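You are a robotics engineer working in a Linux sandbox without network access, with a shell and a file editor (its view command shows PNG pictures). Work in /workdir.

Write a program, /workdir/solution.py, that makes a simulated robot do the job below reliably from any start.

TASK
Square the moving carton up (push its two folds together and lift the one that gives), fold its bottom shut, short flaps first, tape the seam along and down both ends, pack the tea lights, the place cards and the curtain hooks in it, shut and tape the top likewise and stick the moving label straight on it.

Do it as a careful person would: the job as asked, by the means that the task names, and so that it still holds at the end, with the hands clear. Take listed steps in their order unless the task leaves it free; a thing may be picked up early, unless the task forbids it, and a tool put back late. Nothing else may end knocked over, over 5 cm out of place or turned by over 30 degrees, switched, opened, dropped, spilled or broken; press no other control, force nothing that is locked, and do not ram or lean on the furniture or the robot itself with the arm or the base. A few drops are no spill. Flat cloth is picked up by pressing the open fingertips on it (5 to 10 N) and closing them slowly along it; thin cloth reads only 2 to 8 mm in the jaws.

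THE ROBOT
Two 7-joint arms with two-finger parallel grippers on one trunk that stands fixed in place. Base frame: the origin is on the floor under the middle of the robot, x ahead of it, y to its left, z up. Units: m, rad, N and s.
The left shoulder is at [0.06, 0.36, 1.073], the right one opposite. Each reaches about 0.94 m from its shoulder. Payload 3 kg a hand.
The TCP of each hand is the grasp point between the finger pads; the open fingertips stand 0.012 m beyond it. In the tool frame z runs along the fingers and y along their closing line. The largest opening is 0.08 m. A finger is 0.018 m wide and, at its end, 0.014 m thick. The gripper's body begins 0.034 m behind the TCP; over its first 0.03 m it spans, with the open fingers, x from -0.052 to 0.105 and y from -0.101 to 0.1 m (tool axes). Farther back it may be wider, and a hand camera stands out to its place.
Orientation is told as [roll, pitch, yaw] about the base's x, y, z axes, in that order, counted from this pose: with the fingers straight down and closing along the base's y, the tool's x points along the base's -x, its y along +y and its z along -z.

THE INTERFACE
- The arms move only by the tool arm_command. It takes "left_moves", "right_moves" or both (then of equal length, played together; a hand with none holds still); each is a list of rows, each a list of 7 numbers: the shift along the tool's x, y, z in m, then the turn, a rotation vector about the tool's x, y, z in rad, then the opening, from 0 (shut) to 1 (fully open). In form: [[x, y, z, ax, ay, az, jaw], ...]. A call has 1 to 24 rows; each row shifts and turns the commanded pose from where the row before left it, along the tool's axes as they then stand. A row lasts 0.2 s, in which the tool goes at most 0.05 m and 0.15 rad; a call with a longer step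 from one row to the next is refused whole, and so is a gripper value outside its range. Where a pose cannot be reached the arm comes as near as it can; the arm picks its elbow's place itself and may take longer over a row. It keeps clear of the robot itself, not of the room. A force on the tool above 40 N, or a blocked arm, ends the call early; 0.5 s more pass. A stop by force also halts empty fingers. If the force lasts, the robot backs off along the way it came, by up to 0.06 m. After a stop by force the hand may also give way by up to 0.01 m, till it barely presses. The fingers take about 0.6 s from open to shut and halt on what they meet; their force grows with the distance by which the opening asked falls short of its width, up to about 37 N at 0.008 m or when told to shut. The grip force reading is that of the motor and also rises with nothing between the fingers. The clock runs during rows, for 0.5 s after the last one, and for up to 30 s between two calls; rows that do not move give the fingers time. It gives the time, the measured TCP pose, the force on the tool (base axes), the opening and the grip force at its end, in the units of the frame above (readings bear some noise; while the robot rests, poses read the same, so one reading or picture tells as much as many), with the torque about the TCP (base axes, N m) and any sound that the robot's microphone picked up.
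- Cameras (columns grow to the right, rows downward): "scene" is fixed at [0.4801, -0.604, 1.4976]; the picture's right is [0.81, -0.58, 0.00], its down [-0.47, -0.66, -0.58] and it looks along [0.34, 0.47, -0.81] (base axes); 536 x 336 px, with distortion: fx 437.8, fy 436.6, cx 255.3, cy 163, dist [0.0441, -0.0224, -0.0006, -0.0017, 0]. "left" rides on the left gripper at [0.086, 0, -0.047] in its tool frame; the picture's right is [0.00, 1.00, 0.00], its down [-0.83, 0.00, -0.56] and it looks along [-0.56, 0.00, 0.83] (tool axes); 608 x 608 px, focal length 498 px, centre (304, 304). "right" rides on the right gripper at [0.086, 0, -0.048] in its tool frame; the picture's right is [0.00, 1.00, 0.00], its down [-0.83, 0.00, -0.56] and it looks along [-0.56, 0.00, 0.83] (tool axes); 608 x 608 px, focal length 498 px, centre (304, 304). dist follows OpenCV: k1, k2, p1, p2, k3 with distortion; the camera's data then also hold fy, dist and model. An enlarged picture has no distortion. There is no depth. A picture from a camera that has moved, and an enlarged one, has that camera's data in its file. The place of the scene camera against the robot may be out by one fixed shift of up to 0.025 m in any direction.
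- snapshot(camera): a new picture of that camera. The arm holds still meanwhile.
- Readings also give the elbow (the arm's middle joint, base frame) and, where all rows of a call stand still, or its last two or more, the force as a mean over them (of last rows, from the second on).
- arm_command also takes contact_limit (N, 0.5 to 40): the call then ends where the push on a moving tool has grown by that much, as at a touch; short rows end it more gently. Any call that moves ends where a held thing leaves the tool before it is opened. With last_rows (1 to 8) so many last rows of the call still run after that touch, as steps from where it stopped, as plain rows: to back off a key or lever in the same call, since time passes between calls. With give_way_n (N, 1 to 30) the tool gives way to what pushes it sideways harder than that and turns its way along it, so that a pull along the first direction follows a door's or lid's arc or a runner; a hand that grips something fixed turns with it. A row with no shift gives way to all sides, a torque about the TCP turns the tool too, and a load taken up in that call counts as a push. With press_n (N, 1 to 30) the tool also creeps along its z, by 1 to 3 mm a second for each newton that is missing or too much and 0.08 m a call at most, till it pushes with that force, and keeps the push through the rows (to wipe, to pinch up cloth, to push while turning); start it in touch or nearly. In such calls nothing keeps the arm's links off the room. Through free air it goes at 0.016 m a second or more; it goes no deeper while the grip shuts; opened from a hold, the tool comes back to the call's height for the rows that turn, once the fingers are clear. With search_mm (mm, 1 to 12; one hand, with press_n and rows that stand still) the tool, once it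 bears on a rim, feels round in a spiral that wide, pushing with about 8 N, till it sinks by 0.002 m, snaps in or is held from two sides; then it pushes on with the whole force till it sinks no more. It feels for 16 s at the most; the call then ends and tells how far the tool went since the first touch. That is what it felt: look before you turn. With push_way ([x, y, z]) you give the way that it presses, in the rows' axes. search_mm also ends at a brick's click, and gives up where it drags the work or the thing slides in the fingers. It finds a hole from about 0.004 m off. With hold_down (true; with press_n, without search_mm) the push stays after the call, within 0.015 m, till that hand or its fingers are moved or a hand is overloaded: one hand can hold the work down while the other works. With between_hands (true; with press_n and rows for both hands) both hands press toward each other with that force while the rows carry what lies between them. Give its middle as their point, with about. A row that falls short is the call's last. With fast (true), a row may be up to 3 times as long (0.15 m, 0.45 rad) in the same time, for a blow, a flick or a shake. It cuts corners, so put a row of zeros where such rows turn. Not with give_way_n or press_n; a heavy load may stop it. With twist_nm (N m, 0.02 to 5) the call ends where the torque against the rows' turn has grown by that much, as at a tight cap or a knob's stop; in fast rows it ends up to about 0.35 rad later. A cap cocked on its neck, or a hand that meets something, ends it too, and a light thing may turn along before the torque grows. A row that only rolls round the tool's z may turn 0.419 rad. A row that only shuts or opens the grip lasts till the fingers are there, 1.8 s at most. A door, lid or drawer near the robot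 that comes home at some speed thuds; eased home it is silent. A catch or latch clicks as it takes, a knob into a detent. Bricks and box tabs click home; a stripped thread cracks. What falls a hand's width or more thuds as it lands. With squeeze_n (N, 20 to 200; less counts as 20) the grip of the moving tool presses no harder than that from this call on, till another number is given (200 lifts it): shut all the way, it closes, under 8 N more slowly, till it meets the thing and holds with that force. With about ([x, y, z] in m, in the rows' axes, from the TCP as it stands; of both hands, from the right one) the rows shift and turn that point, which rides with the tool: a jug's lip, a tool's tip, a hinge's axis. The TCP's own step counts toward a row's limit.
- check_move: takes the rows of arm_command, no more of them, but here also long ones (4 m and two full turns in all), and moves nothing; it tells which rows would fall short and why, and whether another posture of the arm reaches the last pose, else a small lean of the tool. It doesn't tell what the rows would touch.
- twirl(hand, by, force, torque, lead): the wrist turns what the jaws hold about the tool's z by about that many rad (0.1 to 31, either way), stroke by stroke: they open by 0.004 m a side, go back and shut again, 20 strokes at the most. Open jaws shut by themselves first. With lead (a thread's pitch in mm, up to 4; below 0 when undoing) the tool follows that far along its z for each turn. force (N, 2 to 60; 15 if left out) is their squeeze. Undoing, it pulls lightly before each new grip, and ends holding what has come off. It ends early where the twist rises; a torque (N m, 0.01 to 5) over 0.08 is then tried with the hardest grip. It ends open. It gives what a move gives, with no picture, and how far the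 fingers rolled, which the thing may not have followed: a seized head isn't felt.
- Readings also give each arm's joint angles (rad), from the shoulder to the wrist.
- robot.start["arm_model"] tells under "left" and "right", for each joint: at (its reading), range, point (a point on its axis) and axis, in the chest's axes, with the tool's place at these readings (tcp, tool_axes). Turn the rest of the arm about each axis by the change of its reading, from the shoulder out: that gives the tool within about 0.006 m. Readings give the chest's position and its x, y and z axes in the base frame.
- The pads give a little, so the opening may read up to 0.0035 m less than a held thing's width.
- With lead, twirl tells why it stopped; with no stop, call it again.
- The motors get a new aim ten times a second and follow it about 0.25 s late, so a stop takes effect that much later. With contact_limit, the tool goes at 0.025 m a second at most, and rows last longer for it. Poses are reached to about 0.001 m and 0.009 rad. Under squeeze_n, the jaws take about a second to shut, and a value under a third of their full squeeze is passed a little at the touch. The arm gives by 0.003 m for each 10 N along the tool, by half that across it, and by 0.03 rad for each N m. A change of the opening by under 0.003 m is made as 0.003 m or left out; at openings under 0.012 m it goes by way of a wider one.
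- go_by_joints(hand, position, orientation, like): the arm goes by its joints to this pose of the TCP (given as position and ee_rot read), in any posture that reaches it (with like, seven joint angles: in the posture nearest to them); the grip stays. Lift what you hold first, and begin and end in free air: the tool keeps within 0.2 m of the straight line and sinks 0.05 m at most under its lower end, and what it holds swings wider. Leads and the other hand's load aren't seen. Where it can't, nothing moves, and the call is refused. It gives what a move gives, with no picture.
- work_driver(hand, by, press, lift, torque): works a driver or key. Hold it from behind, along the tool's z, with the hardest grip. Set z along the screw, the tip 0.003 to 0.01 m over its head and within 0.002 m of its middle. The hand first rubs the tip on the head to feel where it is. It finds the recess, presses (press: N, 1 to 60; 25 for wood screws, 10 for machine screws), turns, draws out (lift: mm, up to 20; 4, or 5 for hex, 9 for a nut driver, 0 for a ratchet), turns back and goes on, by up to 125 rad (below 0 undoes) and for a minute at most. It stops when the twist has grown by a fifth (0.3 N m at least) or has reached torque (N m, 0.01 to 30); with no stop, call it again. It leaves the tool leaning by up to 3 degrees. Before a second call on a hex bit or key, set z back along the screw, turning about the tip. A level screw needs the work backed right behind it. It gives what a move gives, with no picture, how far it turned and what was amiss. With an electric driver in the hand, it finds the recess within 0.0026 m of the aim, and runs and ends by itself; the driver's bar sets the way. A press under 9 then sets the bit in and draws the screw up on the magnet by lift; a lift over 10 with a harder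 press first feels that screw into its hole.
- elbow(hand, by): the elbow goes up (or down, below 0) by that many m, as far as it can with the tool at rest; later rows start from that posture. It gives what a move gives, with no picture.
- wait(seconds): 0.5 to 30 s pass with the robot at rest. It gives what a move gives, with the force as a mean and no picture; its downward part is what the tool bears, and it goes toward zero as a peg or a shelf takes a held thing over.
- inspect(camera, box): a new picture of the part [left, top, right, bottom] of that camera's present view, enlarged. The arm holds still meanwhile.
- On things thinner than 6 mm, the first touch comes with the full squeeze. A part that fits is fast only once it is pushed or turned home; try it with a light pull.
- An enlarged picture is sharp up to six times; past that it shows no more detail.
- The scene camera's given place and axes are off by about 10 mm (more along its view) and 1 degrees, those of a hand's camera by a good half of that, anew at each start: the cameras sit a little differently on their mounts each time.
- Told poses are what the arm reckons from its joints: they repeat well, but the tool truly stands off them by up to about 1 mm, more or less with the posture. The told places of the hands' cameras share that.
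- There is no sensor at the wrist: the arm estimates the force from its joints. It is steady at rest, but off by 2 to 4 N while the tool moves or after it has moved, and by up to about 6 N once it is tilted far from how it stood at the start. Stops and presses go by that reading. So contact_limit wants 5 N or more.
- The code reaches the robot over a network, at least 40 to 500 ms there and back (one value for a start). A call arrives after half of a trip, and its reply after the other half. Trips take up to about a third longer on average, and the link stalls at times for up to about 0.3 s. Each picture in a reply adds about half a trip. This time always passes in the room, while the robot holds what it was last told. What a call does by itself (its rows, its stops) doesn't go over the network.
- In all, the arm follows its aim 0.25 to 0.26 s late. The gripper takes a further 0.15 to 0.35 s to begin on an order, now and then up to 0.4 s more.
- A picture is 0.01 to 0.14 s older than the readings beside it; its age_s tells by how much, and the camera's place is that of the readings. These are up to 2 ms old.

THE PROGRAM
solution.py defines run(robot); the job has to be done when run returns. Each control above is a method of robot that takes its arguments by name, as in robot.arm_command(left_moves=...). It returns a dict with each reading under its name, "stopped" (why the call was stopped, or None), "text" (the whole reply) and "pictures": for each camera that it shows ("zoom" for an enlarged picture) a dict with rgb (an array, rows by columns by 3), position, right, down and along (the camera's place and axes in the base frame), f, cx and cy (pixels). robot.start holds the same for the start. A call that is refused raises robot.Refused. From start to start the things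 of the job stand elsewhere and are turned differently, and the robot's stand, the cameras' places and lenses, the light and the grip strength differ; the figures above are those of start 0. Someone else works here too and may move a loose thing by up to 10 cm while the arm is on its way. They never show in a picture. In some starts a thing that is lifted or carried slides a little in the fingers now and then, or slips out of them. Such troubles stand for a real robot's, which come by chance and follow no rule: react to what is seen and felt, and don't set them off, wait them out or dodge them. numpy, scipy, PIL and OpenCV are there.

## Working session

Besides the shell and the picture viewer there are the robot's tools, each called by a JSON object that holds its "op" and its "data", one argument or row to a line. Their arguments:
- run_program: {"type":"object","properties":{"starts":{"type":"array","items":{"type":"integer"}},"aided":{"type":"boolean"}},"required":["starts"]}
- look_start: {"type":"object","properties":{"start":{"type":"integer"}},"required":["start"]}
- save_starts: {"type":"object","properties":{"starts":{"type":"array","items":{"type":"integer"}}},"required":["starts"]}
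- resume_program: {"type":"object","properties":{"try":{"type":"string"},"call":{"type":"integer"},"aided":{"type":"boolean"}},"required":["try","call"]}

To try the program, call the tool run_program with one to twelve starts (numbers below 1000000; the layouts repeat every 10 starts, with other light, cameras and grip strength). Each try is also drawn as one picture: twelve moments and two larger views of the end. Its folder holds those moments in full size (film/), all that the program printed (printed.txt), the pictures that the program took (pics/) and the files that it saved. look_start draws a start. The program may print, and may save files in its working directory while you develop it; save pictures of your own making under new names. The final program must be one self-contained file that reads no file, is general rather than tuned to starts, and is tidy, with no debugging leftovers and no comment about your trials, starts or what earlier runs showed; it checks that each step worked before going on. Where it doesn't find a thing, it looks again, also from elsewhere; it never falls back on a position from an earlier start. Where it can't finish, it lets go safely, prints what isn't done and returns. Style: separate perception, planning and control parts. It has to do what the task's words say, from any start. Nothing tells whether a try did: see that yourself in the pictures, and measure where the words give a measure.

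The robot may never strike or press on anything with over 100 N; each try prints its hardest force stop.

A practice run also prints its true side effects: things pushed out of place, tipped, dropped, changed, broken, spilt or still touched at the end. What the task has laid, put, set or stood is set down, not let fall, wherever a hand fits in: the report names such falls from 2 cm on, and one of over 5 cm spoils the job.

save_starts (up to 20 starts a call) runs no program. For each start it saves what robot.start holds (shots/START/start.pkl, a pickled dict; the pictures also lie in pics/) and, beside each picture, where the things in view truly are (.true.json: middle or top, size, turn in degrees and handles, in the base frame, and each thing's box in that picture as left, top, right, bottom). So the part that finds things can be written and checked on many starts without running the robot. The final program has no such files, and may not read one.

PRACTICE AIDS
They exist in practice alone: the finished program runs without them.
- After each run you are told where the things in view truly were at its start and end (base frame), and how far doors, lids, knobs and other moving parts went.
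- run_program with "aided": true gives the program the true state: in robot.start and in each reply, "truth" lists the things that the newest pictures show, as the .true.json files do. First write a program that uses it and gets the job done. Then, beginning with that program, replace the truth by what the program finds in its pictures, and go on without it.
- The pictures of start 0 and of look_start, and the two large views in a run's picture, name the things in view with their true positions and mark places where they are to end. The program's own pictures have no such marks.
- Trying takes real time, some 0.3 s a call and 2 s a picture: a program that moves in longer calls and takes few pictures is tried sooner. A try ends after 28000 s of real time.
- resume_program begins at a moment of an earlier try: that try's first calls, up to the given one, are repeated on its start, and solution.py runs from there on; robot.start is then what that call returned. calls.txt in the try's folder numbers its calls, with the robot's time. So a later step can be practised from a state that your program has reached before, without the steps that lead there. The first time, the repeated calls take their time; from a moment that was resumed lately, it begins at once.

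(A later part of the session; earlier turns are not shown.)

View /workdir/runs/050_start20/film.png

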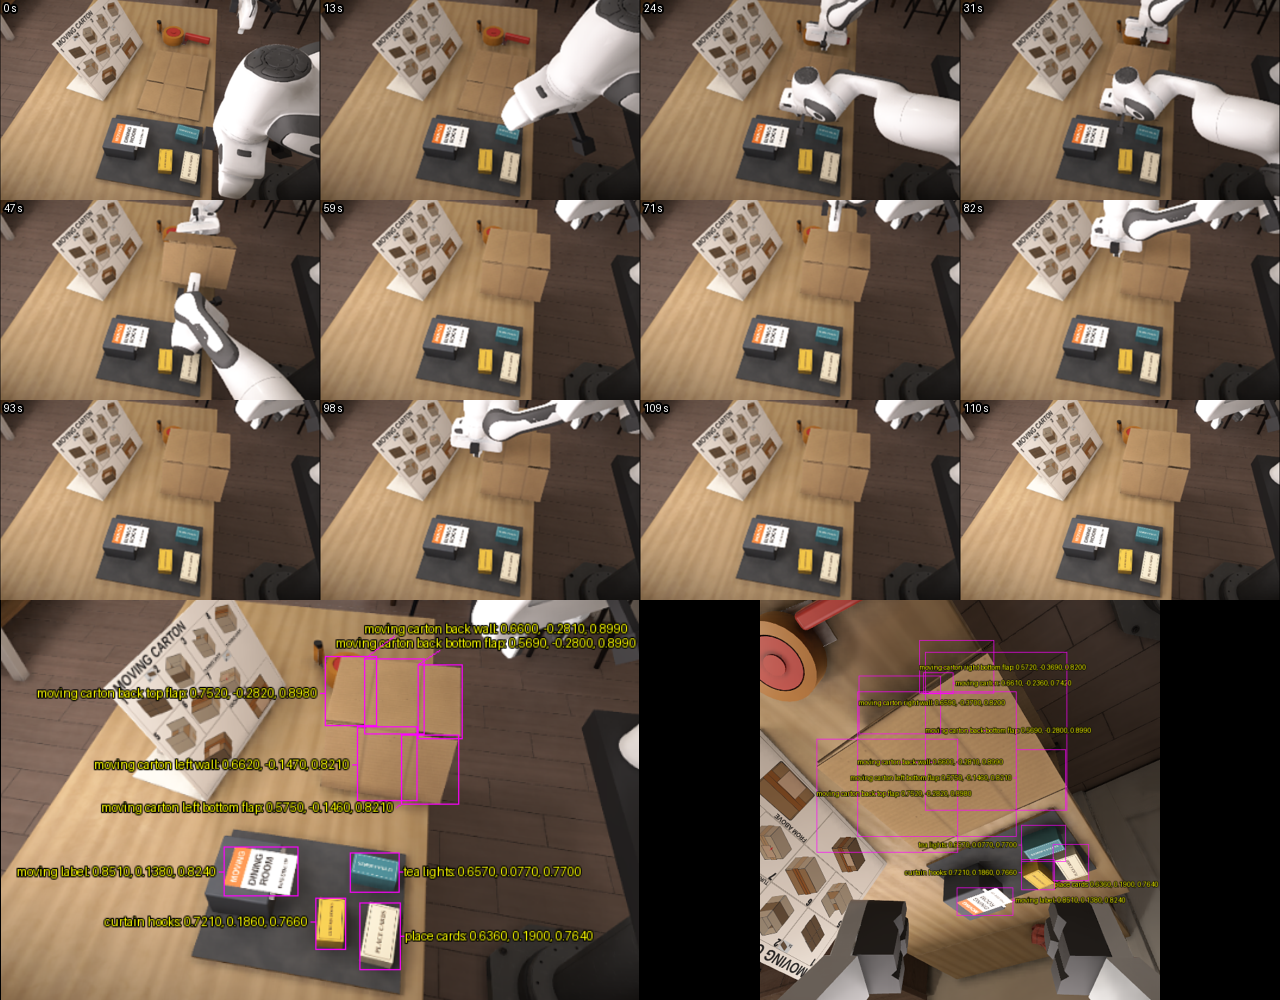

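```bash
cd /workdir; sed -n 18,36p runs/050_start20/calls.txt | tr '\n' ';'; ls runs/050_start20/film; for r in 019 020 021; do echo == $r; awk '/^def run/{f=1} f' runs/${r}_*/solution.py | grep -E "go\(|rj|lj" | cut -c1-200 | tail -4; grep SEE runs/${r}_*/printed.txt | tail -2 | cut -c1-170; done
```

```text
18 18.8 s snapshot;19 18.9 s snapshot;20 24.2 s arm_command;21 25.4 s arm_command;22 27.6 s arm_command;23 31.2 s arm_command;24 34.6 s arm_command;25 38.2 s arm_command;26 41.6 s arm_command;27 46.6 s arm_command;28 49.0 s arm_command;29 51.5 s arm_command;30 53.0 s arm_command;31 55.6 s go_by_joints;32 59.0 s go_by_joints;33 59.1 s snapshot;34 59.3 s snapshot;35 60.4 s wait;36 63.5 s arm_command;00_0s.png
01_13s.png
02_24s.png
03_31s.png
04_47s.png
05_59s.png
06_71s.png
07_82s.png
08_93s.png
09_98s.png
10_109s.png
11_110s.png
== 019
    go((m,diag(90)+off,0,75,75,40),(m+V(-0.04,0,-0.02),diag(90)+off,0,75,75,70),v=0.02,w=0.1); A.snap('scene')
    go((m+Z*0.03,diag(90)+off,0,75,75,90,20),v=0.02,w=0.1); A.snap('scene')
    go((m,diag(90)+off,0,75,75,90,20),v=0.01); A.snap('scene')
    go((m,diag(90)+0.12,0,75,75,90,20),v=0.01,hold=5); A.snap('scene')
   SEE bbf=0 btf=-0 bw=83 fbf=0 ftf=1 lbf=-0 ltf=0 lw=97 rbf=-0 rw=97 [([0.634, -0.159, 0.872], -133.0, 90)]
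   SEE bbf=0 bw=114 fbf=0 ftf=1 lbf=-0 ltf=0 lw=66 rbf=-0 rw=66 [([0.654, -0.141, 0.871], -122.0, 90)]
== 020
    A.move(left=[tr(0,0,0.06)@P,P],lj=0.5); A.move(lj=0,hold=2)
    A.move(right=[T(-e*0.04+Z*0.06)@tip(0),T(-e*0.04)@tip(0)],rj=0,quiet=True)
   SEE bbf=-2 btf=-0 bw=96 fbf=0 ftf=1 lbf=-0 ltf=0 lw=84 [([0.654, -0.14, 0.871], -122.0, 90)]
   SEE bbf=-2 btf=-0 bw=96 fbf=0 ftf=1 lbf=-0 ltf=0 lw=84 [([0.654, -0.14, 0.871], -122.0, 90)]
== 021
    A.move(right=[tr(0,0,0.08)@G,G],rj=0.5,left=lookat((0.52,0.0,1.22),(0.69,-0.19,0.92)),quiet=True); A.move(rj=0,hold=2,quiet=True)
    A.move(rj=0.5,hold=2,quiet=True); A.move(right=tr(0,0,0.1)@A.cmd['right'],quiet=True)
        A.move(right=[tr(0,0,0.02)@P[0],P[0]],rj=1,quiet=True)
   SEE bbf=-1 btf=-0 bw=124 fbf=-1 ftf=1 lbf=1 lw=56 rbf=1 rtf=1 rw=56 [([0.728, -0.118, 0.871], -175.0, 90)]
   SEE bbf=-1 btf=-0 bw=124 fbf=-1 ftf=1 lbf=1 lw=56 rbf=1 rtf=1 rw=56 [([0.729, -0.12, 0.871], -174.0, 90)]
```

```bash
cd /workdir; ls; ls dev dev/src; wc -l dev/src/* dev/*.py; ls runs | tail -8
```

```text
dev
pics
runs
shots
solution.py
start0
v
dev:
aid.py
base0.py
build.py
cf.py
e1.py
e2.py
e3.py
e4.py
kin.py
lay.py
lib1.py
lib2.py
mont.py
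off.py
rec.py
show.py
src
sv.py
t1.py
t10.py
t11.py
t2.py
t3.py
t4.py
t5.py
t6.py
t7.py
t8.py
t9.py
util.py

dev/src:
0a_geometry.py
0b_models.py
1a_views.py
2_planning.py
3_control.py
4_job.py
  131 dev/src/0a_geometry.py
  115 dev/src/0b_models.py
   82 dev/src/1a_views.py
  331 dev/src/2_planning.py
  126 dev/src/3_control.py
  337 dev/src/4_job.py
   91 dev/aid.py
   29 dev/base0.py
   12 dev/build.py
   18 dev/cf.py
   26 dev/e1.py
   16 dev/e2.py
   26 dev/e3.py
    6 dev/e4.py
   34 dev/kin.py
   18 dev/lay.py
   70 dev/lib1.py
   94 dev/lib2.py
   15 dev/mont.py
   34 dev/off.py
   22 dev/rec.py
   26 dev/show.py
    4 dev/sv.py
   15 dev/t1.py
   16 dev/t10.py
   11 dev/t11.py
   13 dev/t2.py
   11 dev/t3.py
   15 dev/t4.py
    7 dev/t5.py
   12 dev/t6.py
   12 dev/t7.py
   15 dev/t8.py
   11 dev/t9.py
   25 dev/util.py
 1826 total
045_start10
046_start10
047_start10
048_start10
049_start4
049_start6
049_start9
050_start20
```

```bash
cd /workdir; cat dev/src/0a_geometry.py dev/src/0b_models.py
```

```text
"""Erect a moving carton, tape its bottom, pack it, tape its top and label it.

Parts: geometry, perception (what is where), planning (hand poses for each
step), control (arm motion) and the job, which looks, acts and checks in turn.
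Lengths are in m and angles in degrees; poses are 4 x 4 matrices in the base frame.
"""
import itertools
from dataclasses import dataclass, replace

import cv2
import numpy as np
from numpy.linalg import inv, norm
from scipy.optimize import least_squares
from scipy.spatial.transform import Rotation

# ---------------------------------------------------------------------------
# Geometry
# ---------------------------------------------------------------------------

X, Y, Z = np.eye(3)
HANDS = ('left', 'right')
SIDE = {'left': 1, 'right': -1}


def sin(degrees):
    return np.sin(np.radians(degrees))


def cos(degrees):
    return np.cos(np.radians(degrees))


def wrap(degrees, period=360):
    return (degrees + period / 2) % period - period / 2


def unit(vector):
    vector = np.asarray(vector, float)
    return vector / norm(vector, axis=-1, keepdims=True)


def frame(origin=(0, 0, 0), axes=np.eye(3)):
    pose = np.eye(4)
    pose[:3, :3], pose[:3, 3] = axes, origin
    return pose


def shift(x=0.0, y=0.0, z=0.0):
    return frame((x, y, z))


def rx(degrees):
    c, s = cos(degrees), sin(degrees)
    return frame(axes=[[1, 0, 0], [0, c, -s], [0, s, c]])


def ry(degrees):
    c, s = cos(degrees), sin(degrees)
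    return frame(axes=[[c, 0, s], [0, 1, 0], [-s, 0, c]])


def rz(degrees):
    c, s = cos(degrees), sin(degrees)
    return frame(axes=[[c, -s, 0], [s, c, 0], [0, 0, 1]])


def nudge(change):
    """The pose for a shift (m) followed by a rotation vector (degrees)."""
    return frame(change[:3], cv2.Rodrigues(np.radians(change[3:6]))[0])


def apply(pose, points):
    return np.asarray(points, float) @ pose[:3, :3].T + pose[:3, 3]


def place(pose):
    return pose[:3, 3].copy()


def heading(pose):
    return np.degrees(np.arctan2(pose[1, 0], pose[0, 0]))


def turn_between(first, second):
    """The rotation vector (rad, in the first pose's axes) that leads to the second."""
    return Rotation.from_matrix(first[:3, :3].T @ second[:3, :3]).as_rotvec()


def apart(first, second):
    """The distance and the angle between two poses."""
    return norm(place(first) - place(second)), np.degrees(norm(turn_between(first, second)))


def between(first, second, share):
    turn = Rotation.from_rotvec(share * turn_between(first, second)).as_matrix()
    return frame(place(first) + share * (place(second) - place(first)), first[:3, :3] @ turn)


def pointing(along, camera_side):
    """Tool axes with the fingers along one direction and the camera toward the other."""
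    z = unit(along)
    x = unit(camera_side - z * np.dot(camera_side, z))
    return frame(axes=np.column_stack([x, np.cross(z, x), z]))


def span(first, last, step):
    """Evenly spaced values from first to last, at most step apart."""
    return np.linspace(first, last, int(np.ceil(abs(last - first) / step - 1e-9)) + 1)


@dataclass
class Box:
    pose: np.ndarray
    size: tuple

    def distance(self, points):
        """How far each point lies outside the box (below 0 inside)."""
        beyond = np.abs(apply(inv(self.pose), points)) - np.array(self.size) / 2
        return norm(np.maximum(beyond, 0), axis=-1) + np.minimum(beyond.max(axis=-1), 0)

    def corners(self):
        signs = np.array(list(itertools.product((-1, 1), repeat=3)))
        return apply(self.pose, signs * np.array(self.size) / 2)


def box_from(pose, x, y, z):
    """The box that covers these ranges in the axes of a pose."""
    ranges = np.array([x, y, z], float)
    return Box(pose @ frame(ranges.mean(axis=1)), tuple(np.abs(ranges[:, 1] - ranges[:, 0])))


# ---------------------------------------------------------------------------
# What the things and the hands measure
# ---------------------------------------------------------------------------

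TABLE = 0.74
BOARD_SIZE = (0.35, 0.26, 0.009)
BOARD_TOP = TABLE + BOARD_SIZE[2]
PACK_SIZES = {'tea lights': (0.082, 0.042, 0.042), 'place cards': (0.095, 0.052, 0.030),
              'curtain hooks': (0.075, 0.045, 0.034)}
LABEL_SIZE = (0.114, 0.076)
LABEL_HEIGHT = 0.824

# The carton: between the middles of its walls, and from the middle of a wall to its hinges.
LENGTH, WIDTH, FLAP, PLY = 0.223, 0.164, 0.080, 0.0035
LONG_HINGE, SHORT_HINGE, FACE = 0.051, 0.047, 0.049
STANDING, CLOSED = LONG_HINGE + FLAP, LONG_HINGE + PLY / 2
FLAT_WIDTH = 0.383
FLAPS = NEAR, FAR, LEFT, RIGHT = range(4)

# The tape gun, from the middle of its roller; it lies on its side, the handle toward -y.
ROLLER_RADIUS, ROLL_RADIUS, ROLL_CENTRE = 0.012, 0.0545, (-0.0625, -0.1065)
HANDLE = (-0.050, -0.028), (-0.297, -0.168), (-0.017, 0.017)
GUN_HEIGHT = TABLE + 0.029

OPENING, TIP, FINGER = 0.08, 0.012, 0.009
SHOULDER = {hand: np.array([0.06, 0.36 * SIDE[hand], 1.073]) for hand in HANDS}
CAMERA = shift(0.086, 0, -0.047) @ ry(-34.26) @ rz(90)


def hand_boxes(pose, gap, fingers=True):
    parts = [((-0.024, 0.024), (-0.101, 0.101), (-0.105, -0.034)),
             ((-0.052, 0.0), (-0.018, 0.018), (-0.080, -0.042)),
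             ((0.0, 0.112), (-0.018, 0.018), (-0.080, -0.047)),
             ((-0.047, 0.047), (-0.047, 0.047), (-0.300, -0.105))]
    for side in (1, -1) if fingers else ():
        parts.append(((-FINGER, FINGER), (side * gap / 2, side * (gap / 2 + 0.014)), (-0.008, TIP)))
        parts.append(((-0.011, 0.011), (side * gap / 2, side * (gap / 2 + 0.024)), (-0.034, -0.008)))
    return [box_from(pose, *part) for part in parts]


def gun_boxes(pose):
    """Boxes that cover the handle, the roll and the head."""
    hub = pose @ shift(*ROLL_CENTRE)
    roll = [box_from(hub @ rz(turn), (-0.052, 0.052), (-0.0215, 0.0215), (-0.029, 0.024))
            for turn in (0, 45, 90, 135)]
    return [box_from(pose, *HANDLE), box_from(pose, (-0.05, 0.012), (-0.06, 0.012), (-0.029, 0.026)),
            Box(hub, (0.028, 0.028, 0.058)), *roll]


def feeder_box(label):
    return box_from(label, (-0.034, 0.086), (-0.060, 0.060), (BOARD_TOP - LABEL_HEIGHT, 0))


def label_box(label):
    return Box(label, (*LABEL_SIZE, 0.0004))


@dataclass(frozen=True)
class Carton:
    """The opened carton: x runs along its seam and z toward the flaps called upper."""

    pose: np.ndarray
    corner: float = 90.0
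    upper: tuple = (0.0, 0.0, 0.0, 0.0)
    lower: tuple = (0.0, 0.0, 0.0, 0.0)

    @property
    def face(self):
        """The middle of the plane in which the upper flaps are hinged."""
        return self.pose @ shift(z=FACE)

    def folded(self, angles):
        return replace(self, upper=tuple(angles.get(flap, old) for flap, old in enumerate(self.upper)))

    def wall(self, flap):
        """A wall's middle, with x along it and y inward, and its length."""
        if flap in (NEAR, FAR):
            side = 1 if flap == FAR else -1
            return self.pose @ shift(side * LENGTH / 2) @ rz(self.corner + 90 - 90 * side), WIDTH
        side = 1 if flap == LEFT else -1
        middle = side * WIDTH / 2 * np.array([cos(self.corner), sin(self.corner)])
        return self.pose @ shift(*middle) @ rz(90 + 90 * side), LENGTH

    def flap_box(self, flap, end=1):
        wall, length = self.wall(flap)
        hinge = SHORT_HINGE if flap in (NEAR, FAR) else LONG_HINGE
        angle = (self.upper if end > 0 else self.lower)[flap]
        half = length / 2 - (0.0055 if flap in (NEAR, FAR) else 0.0015)
        return box_from(wall @ shift(z=end * hinge) @ rx(-end * angle),
                        (-half, half), (-PLY / 2, PLY / 2), (0, end * FLAP))

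    def boxes(self):
        walls = []
        for flap in FLAPS:
            wall, length = self.wall(flap)
            height = 2 * (SHORT_HINGE if flap in (NEAR, FAR) else LONG_HINGE)
            walls.append(Box(wall, (length + (-PLY if flap in (NEAR, FAR) else PLY), PLY, height)))
        return walls + [self.flap_box(flap, end) for end in (1, -1) for flap in FLAPS]


@dataclass
class Scene:
    """What lies on the table besides the carton."""

    table_edge: float
    board: Box
    label: np.ndarray
    gun: np.ndarray
    packs: dict

    def obstacles(self, without=None):
        packs = [box for name, box in self.packs.items() if name != without]
        return [self.board, feeder_box(self.label), label_box(self.label), *gun_boxes(self.gun), *packs]
```

```bash
cd /workdir; cat dev/src/2_planning.py
```

```text
# ---------------------------------------------------------------------------
# Planning
# ---------------------------------------------------------------------------

GUN_GRIP = shift(-0.039, -0.190) @ pointing(-Z, -Y)
TABLE_BOX = box_from(np.eye(4), (0, 2), (-1, 1), (0, TABLE))


def down(camera_side):
    """The tool with its fingertips at the origin, pointing down."""
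    return pointing(-Z, camera_side) @ shift(z=-TIP)


def fingertips(face, x, y, height, lean=0.0, camera_side=Y):
    """The fingertips at a point over a face, the wrist leaning toward the face's +y."""
    return face @ shift(x, y, height) @ rx(-lean) @ down(camera_side)


def raised(pose, height):
    return shift(z=height) @ pose


def viewpoint(target, azimuth, pitch, distance):
    """The tool pose from which the hand's camera looks at a target."""
    camera = frame(target) @ rz(azimuth) @ ry(pitch) @ shift(-distance) @ ry(90) @ rz(90)
    return camera @ inv(CAMERA)


def reach_margin(hand, pose):
    """By how much the arm could stretch further at a pose."""
    wrist = apply(pose, (0, 0, -0.21)) - SHOULDER[hand]
    along = wrist @ pose[:3, 2]
    return 0.719 - np.hypot(along, norm(wrist - along * pose[:3, 2]) - 0.088)


def wrist_can_turn(hand, pose):
    """Whether the last joint allows the camera on this side of a hand that points down."""
    back = SHOULDER[hand] - place(pose)
    return -195 < (heading(pose) - np.degrees(np.arctan2(back[1], back[0])) + 225) % 360 - 225 < 108


def skin(boxes, step=0.012):
    """Points on the surfaces of boxes."""
    points = []
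    for box in boxes:
        half = np.array(box.size) / 2
        grid = np.stack(np.meshgrid(*(span(-h, h, step) for h in half)), axis=-1).reshape(-1, 3)
        points.append(apply(box.pose, grid[(np.abs(grid) > half - 1e-6).any(axis=1)]))
    return np.vstack(points)


def clearance(points, obstacles):
    middle = points.mean(axis=0)
    radius = norm(points - middle, axis=1).max()
    near = [box for box in obstacles if box.distance(middle) < radius + 0.05]
    return min([0.05] + [box.distance(points).min() for box in near])


def best_of(candidates, cost, margins):
    """The candidate whose cost plus shortfall of margins is least; margins come cheapest first."""
    best, least = None, np.inf
    for candidate in sorted(candidates, key=cost):
        total = cost(candidate)
        if total >= least:
            break
        for margin in margins(candidate):
            total += 1000 * min(margin, 0) ** 2 - min(margin, 0)
            if total >= least:
                break
        else:
            best, least = candidate, total
    return best


# -- squaring up

def fold_grip(middle, length, rise, left_lean, right_lean, roll=0.0):
    """Both hands, each with an edge of its fingertips on one of the carton's two folds."""
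    half = np.array([0, cos(rise), -sin(rise)]) * length / 2
    return {'left': middle @ ry(roll) @ frame(half) @ rx(-left_lean) @ down(Y) @ shift(FINGER),
            'right': middle @ frame(-half) @ ry(0.15 * roll) @ rx(right_lean) @ down(Y) @ shift(-FINGER)}


def flat_grip(flat, width, lift=0.0, height=0.0):
    """The hands at the folds of the flat carton, the right one lifted."""
    left, right = 0.0036 + height, 0.0092 + height + lift
    rise = np.degrees(np.arctan2(right - left, width))
    return fold_grip(flat @ shift(z=(left + right) / 2), np.hypot(width, right - left), rise, 9, 12)


def diagonal(corner):
    """The distance between the two folds at this angle between the walls."""
    return np.hypot(LENGTH + WIDTH * cos(corner), WIDTH * sin(corner))


def stand_up_path(flat, spot):
    """From the half-opened carton: lift it, open it further, roll it upright and set it down."""
    start = flat @ shift(z=0.049)
    path = []
    for share, height, corner, rise, left_lean, right_lean, roll in (
            (0.0, 0.049, 48, 15, 9, 12, 0), (0.0, 0.079, 51, 14, 9, 20, 0), (0.2, 0.149, 54, 10, 20, 30, 0),
            (0.6, 0.199, 59, 5, 40, 45, 0), (1.0, 0.219, 66, 0, 60, 60, 0), (1.0, 0.219, 85, 0, 88, 88, 0),
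            (1.0, 0.219, 89, 0, 88, 88, 40), (1.0, 0.199, 93, 0, 88, 88, 70), (1.0, 0.162, 95, 0, 88, 88, 90),
            (1.0, STANDING + 0.001, 95, 0, 88, 88, 90)):
        middle = between(start, spot, share)
        middle[2, 3] = TABLE + height
        path.append(fold_grip(middle, diagonal(corner), rise, left_lean, right_lean, roll))
    return path


def standing_grip(spot, length):
    return fold_grip(spot @ shift(z=STANDING + 0.001), length, 0, 88, 88, 90)


def plan_flat_place(flat, scene):
    """Where near its present place the flat carton can be opened."""
    obstacles, hand = scene.obstacles(), skin(hand_boxes(np.eye(4), 0.048))
    sheet = skin([box_from(np.eye(4), (-0.131, 0.131), (-FLAT_WIDTH / 2, FLAT_WIDTH / 2), (0.004, 0.004))])

    def moved(change):
        return shift(*change[:2]) @ flat @ rz(change[2])

    def margins(change):
        grips = [flat_grip(moved(change), width) for width in (FLAT_WIDTH + 0.011, 0.347)]
        yield moved(change)[0, 3] - scene.table_edge - 0.05
        yield from (reach_margin(side, grips[1][side]) - 0.012 for side in HANDS)
        yield clearance(apply(moved(change), sheet), obstacles) - 0.006
        yield from (clearance(apply(grip[side], hand), obstacles) - 0.003 for grip in grips for side in HANDS)

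    def cost(change):
        size = np.hypot(*change[:2]) + 0.002 * abs(change[2])
        return 0.05 * size + 0.003 * (size > 1e-6)

    changes = itertools.product(span(-0.16, 0.06, 0.01), span(-0.1, 0.1, 0.01), span(-25, 25, 5))
    return moved(best_of(changes, cost, margins))


def plan_standing_spot(work, scene):
    """Where the carton is set down with both hands level at its folds."""
    obstacles, hand = scene.obstacles(), skin(hand_boxes(np.eye(4), 0.048))
    footprint = skin([box_from(np.eye(4), (-0.13, 0.13), (-0.14, 0.14), (0.004, 0.004))], 0.02)

    def margins(offset):
        grip = standing_grip(shift(*offset) @ frame(place(work)), diagonal(90) + 0.024)
        yield clearance(footprint + apply(shift(*offset), place(work)), obstacles) - 0.01
        yield from (reach_margin(side, grip[side]) - 0.015 for side in HANDS)
        yield from (clearance(apply(grip[side], hand), obstacles) - 0.012 for side in HANDS)

    offsets = itertools.product(span(0, 0.04, 0.02), span(-0.14, 0.1, 0.01))
    return shift(*best_of(offsets, lambda offset: 0.02 * np.hypot(*offset), margins)) @ frame(place(work))


# -- flaps

def edge_press_path(carton, flap, last_angle):
    """Shut fingertips that ride on a flap's free edge and fold it inward; they also pin the carton."""
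    wall, _ = carton.wall(flap)
    short = flap in (NEAR, FAR)
    hinge = wall @ shift(z=SHORT_HINGE if short else LONG_HINGE)
    axes = frame(axes=carton.pose[:3, :3]) @ (rx(25) @ down(Y) if short else down(-X))

    def at(radius, angle):
        height = radius * cos(angle) + 0.002 * sin(angle) + (0.006 if short else 0)
        return frame(apply(hinge, (0, radius * sin(angle), height))) @ axes

    first = carton.upper[flap]
    arc = [at(FLAP - 0.002, angle) for angle in span(first, last_angle, 5)]
    return [raised(arc[0], 0.04), raised(arc[0], 0.009)], arc


def short_flap_hold(face, height=-0.001):
    """The open right hand on the free edges of both short flaps."""
    return fingertips(face, 0, -0.004, height, -27)


def long_flap_push(face, angle):
    """The level left hand on the outside of the left long flap."""
    radius = np.interp(angle, (0, 45, 60, 75), (0.074, 0.055, 0.052, 0.048))
    across = WIDTH / 2 + 0.001 - radius * sin(angle) + 0.002 * cos(angle)
    return fingertips(face, 0, across, 0.002 + radius * cos(angle) + 0.010 * sin(angle), 80)


def long_flap_hold(face, angle, extra=0.0):
    """The left hand and its jaw across the seam at the near end, a finger on each long flap."""
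    pose = face @ shift(-0.075, 0, 0.008 + 0.067 * cos(angle) + extra) @ ry(-25) @ down(-X)
    return pose, min(1.0, (WIDTH + 0.002 - 0.134 * sin(angle)) / OPENING)


def side_hold(face, height):
    """The left hand on the left long flap, beside the path of the tape gun."""
    return fingertips(face, 0.02, 0.048, height + 0.007, 50)


def splay_grip(face, across, height):
    return {hand: fingertips(face, 0, SIDE[hand] * across, height, SIDE[hand] * 20, SIDE[hand] * Y)
            for hand in HANDS}


# -- taping

def gun_at(face, x, height, slant):
    """The gun over the seam, its roller at (x, height), the handle slanting up toward the robot."""
    return face @ shift(x, 0, height) @ ry(slant) @ frame(axes=np.column_stack([-Z, X, -Y]))


END = (LENGTH + PLY) / 2 + ROLLER_RADIUS
TOP = CLOSED - FACE + ROLLER_RADIUS
UPRIGHT, LOW, CUTTING = 87.5, 25.5, 58.0


# -- turning over

def rolled(ground, roll, clear=0.0):
    """The carton rolled away from the robot over a place; at roll 0 its open flaps are down."""
    height = (LENGTH + PLY) / 2 * sin(roll) + max(STANDING * cos(roll), -CLOSED * cos(roll))
    return ground @ shift(z=height + clear) @ ry(roll)


def wall_grip(ground, roll, clear, gap, second=False):
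    """Both hands level against the long walls, for the first or the second quarter turn."""
    spot = apply(rolled(ground, roll, clear), (-0.05, 0, -0.036 if second else 0.022))
    spin = roll - (180 if second else 45)
    lean = 13 * cos(spin)
    across = (WIDTH + PLY) / 2 + gap + FINGER * abs(sin(lean))
    return {hand: frame(spot, ground[:3, :3]) @ ry(spin) @ shift(y=side * across) @ rx(side * lean)
            @ pointing(-side * Y, Z) @ shift(z=-TIP) for hand, side in SIDE.items()}


# -- packing and labelling

PACK_LEAN, PACK_DEPTH = 15, 0.014


def in_carton(face, x, height, tilt=0.0, y=0.0):
    """The right hand inside the carton, the fingertips this far over its floor."""
    return face @ shift(x, y, height - FACE - SHORT_HINGE + PLY / 2) @ ry(tilt) @ rx(PACK_LEAN) @ down(Y)


def stow_path(carton, name, under):
    """The way of a held pack into the carton: the tea lights to the near end, the others onto the middle."""
    rest = PACK_SIZES[name][2] - PACK_DEPTH
    if name == 'tea lights':
        stations = [(0, 0.093, 0), (-0.02, 0.063, 15), (-0.045, 0.048, 32), (-0.047, rest + 0.008, 32)]
    else:
        stations = [(0.002, 0.1, 0), (0.002, under + rest, 0)]
    hand, walls = skin(hand_boxes(np.eye(4), 0.06)), carton.boxes()[:8]
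    y = max(span(-0.02, 0.01, 0.002),
            key=lambda y: min(0.008, clearance(apply(in_carton(carton.face, *stations[-1], y), hand), walls[2:4] + walls[6:]))
            - 0.01 * abs(y))
    return [in_carton(carton.face, *station, y) for station in [(0, 0.22, 0), *stations]]


def pack_grasp(pack, turn, lean, tilt=0.0, offset=0.0):
    """A grasp across a pack's width, the wrist leaning away from the camera."""
    top = pack.pose @ rz(turn) @ shift(offset, 0, pack.size[2] / 2 - PACK_DEPTH)
    return top @ rx(tilt) @ ry(-lean) @ down(X)


def plan_grasp(hand, pack, obstacles, leans, tilts=(0,)):
    """The plainest grasp of a pack that the arm reaches and that touches nothing else, or None."""
    points = skin(hand_boxes(np.eye(4), pack.size[1] + 0.02))

    def margins(choice):
        pose = pack_grasp(pack, *choice)
        yield 0 if wrist_can_turn(hand, pose) else -1
        yield min(reach_margin(hand, pose), reach_margin(hand, raised(pose, 0.18))) - 0.015
        yield clearance(apply(pose, points), obstacles + [TABLE_BOX]) - 0.006

    choices = itertools.product((0, 180), leans, tilts, (0, -0.012, 0.012))
    choice = best_of(choices, lambda c: 2e-5 * abs(c[1]) + 1e-4 * abs(c[2]) + 0.03 * abs(c[3]), margins)
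    return pack_grasp(pack, *choice) if min(margins(choice)) > -0.005 else None


def plan_relay(pack, grasp, board, obstacles):
    """A free place on the board where the left hand can put a pack for the right one."""
    held = inv(pack.pose) @ grasp
    points = skin(hand_boxes(np.eye(4), pack.size[1] + 0.02))

    def placed(spot):
        pose = board.pose @ shift(spot[0], spot[1], (BOARD_SIZE[2] + pack.size[2]) / 2) @ rz(spot[2])
        return Box(pose, pack.size)

    def margins(spot):
        box = placed(spot)
        grasps = {'left': box.pose @ held, 'right': pack_grasp(box, 90 - spot[2], PACK_LEAN)}
        yield 0 if wrist_can_turn('left', grasps['left']) else -1
        yield from (reach_margin(hand, pose) - 0.025 for hand, pose in grasps.items())
        yield clearance(skin([box]), obstacles) - 0.02
        yield from (clearance(apply(pose, points), obstacles) - 0.015 for pose in grasps.values())

    spots = itertools.product(span(-0.135, -0.075, 0.015), span(-0.075, 0.03, 0.015), (90, -90))
    return placed(best_of(spots, lambda spot: 0.01 * (spot[0] + spot[1] + 1), margins))


def label_grip(surface, x, height):
    """The left hand at the near end of a label, one finger over it and one under it."""
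    return surface @ shift(x, 0, height) @ ry(-40) @ down(Y)


def label_dab(surface, x, height):
    """The right hand's fingertips across a label."""
    return surface @ shift(x, 0, height + 0.003) @ ry(20) @ down(X)


def plan_work_place(scene):
    """The place on the table where both arms can do every step on the carton."""
    obstacles, hand = scene.obstacles(), skin(hand_boxes(np.eye(4), 0.04))
    body = skin([box_from(np.eye(4), (-0.13, 0.13), (-0.085, 0.085), (0.0, 0.05))], 0.02)
    bottom, top = (shift(z=height + FACE) for height in (STANDING, CLOSED))
    grips = [wall_grip(np.eye(4), roll, 0, 0.012, second) for roll, second in
             ((0, False), (90, False), (90, True), (135, True), (180, True))]
    poses = {'left': [long_flap_hold(top, 90)[0], side_hold(top, 0), splay_grip(top, 0.055, 0.06)['left'],
                      label_grip(top @ shift(y=0.04), 0.006, 0.09), *(grip['left'] for grip in grips)],
             'right': [gun_at(top, END + 0.012, -0.05, UPRIGHT) @ GUN_GRIP, in_carton(top, -0.047, 0.037, 32),
                       gun_at(bottom, END + 0.012, 0.02, UPRIGHT) @ GUN_GRIP]}

    def ground(spot):
        return shift(*spot[:2], TABLE) @ rz(spot[2])

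    def margins(spot):
        yield spot[0] - 0.085 - scene.table_edge
        yield from (reach_margin(side, ground(spot) @ pose) - 0.02 for side in HANDS for pose in poses[side])
        yield clearance(apply(ground(spot), body), obstacles) - 0.04
        for grip in grips[2:]:
            yield from (clearance(apply(ground(spot) @ grip[side], hand), obstacles) - 0.01 for side in HANDS)

    spots = itertools.product(span(0.62, 0.74, 0.01), span(-0.4, -0.1, 0.01), span(-20, 10, 5))
    return ground(best_of(spots, lambda spot: 0.01 * np.hypot(spot[0] - 0.67, spot[1] + 0.22) + 2e-5 * abs(spot[2]),
                          margins))
```

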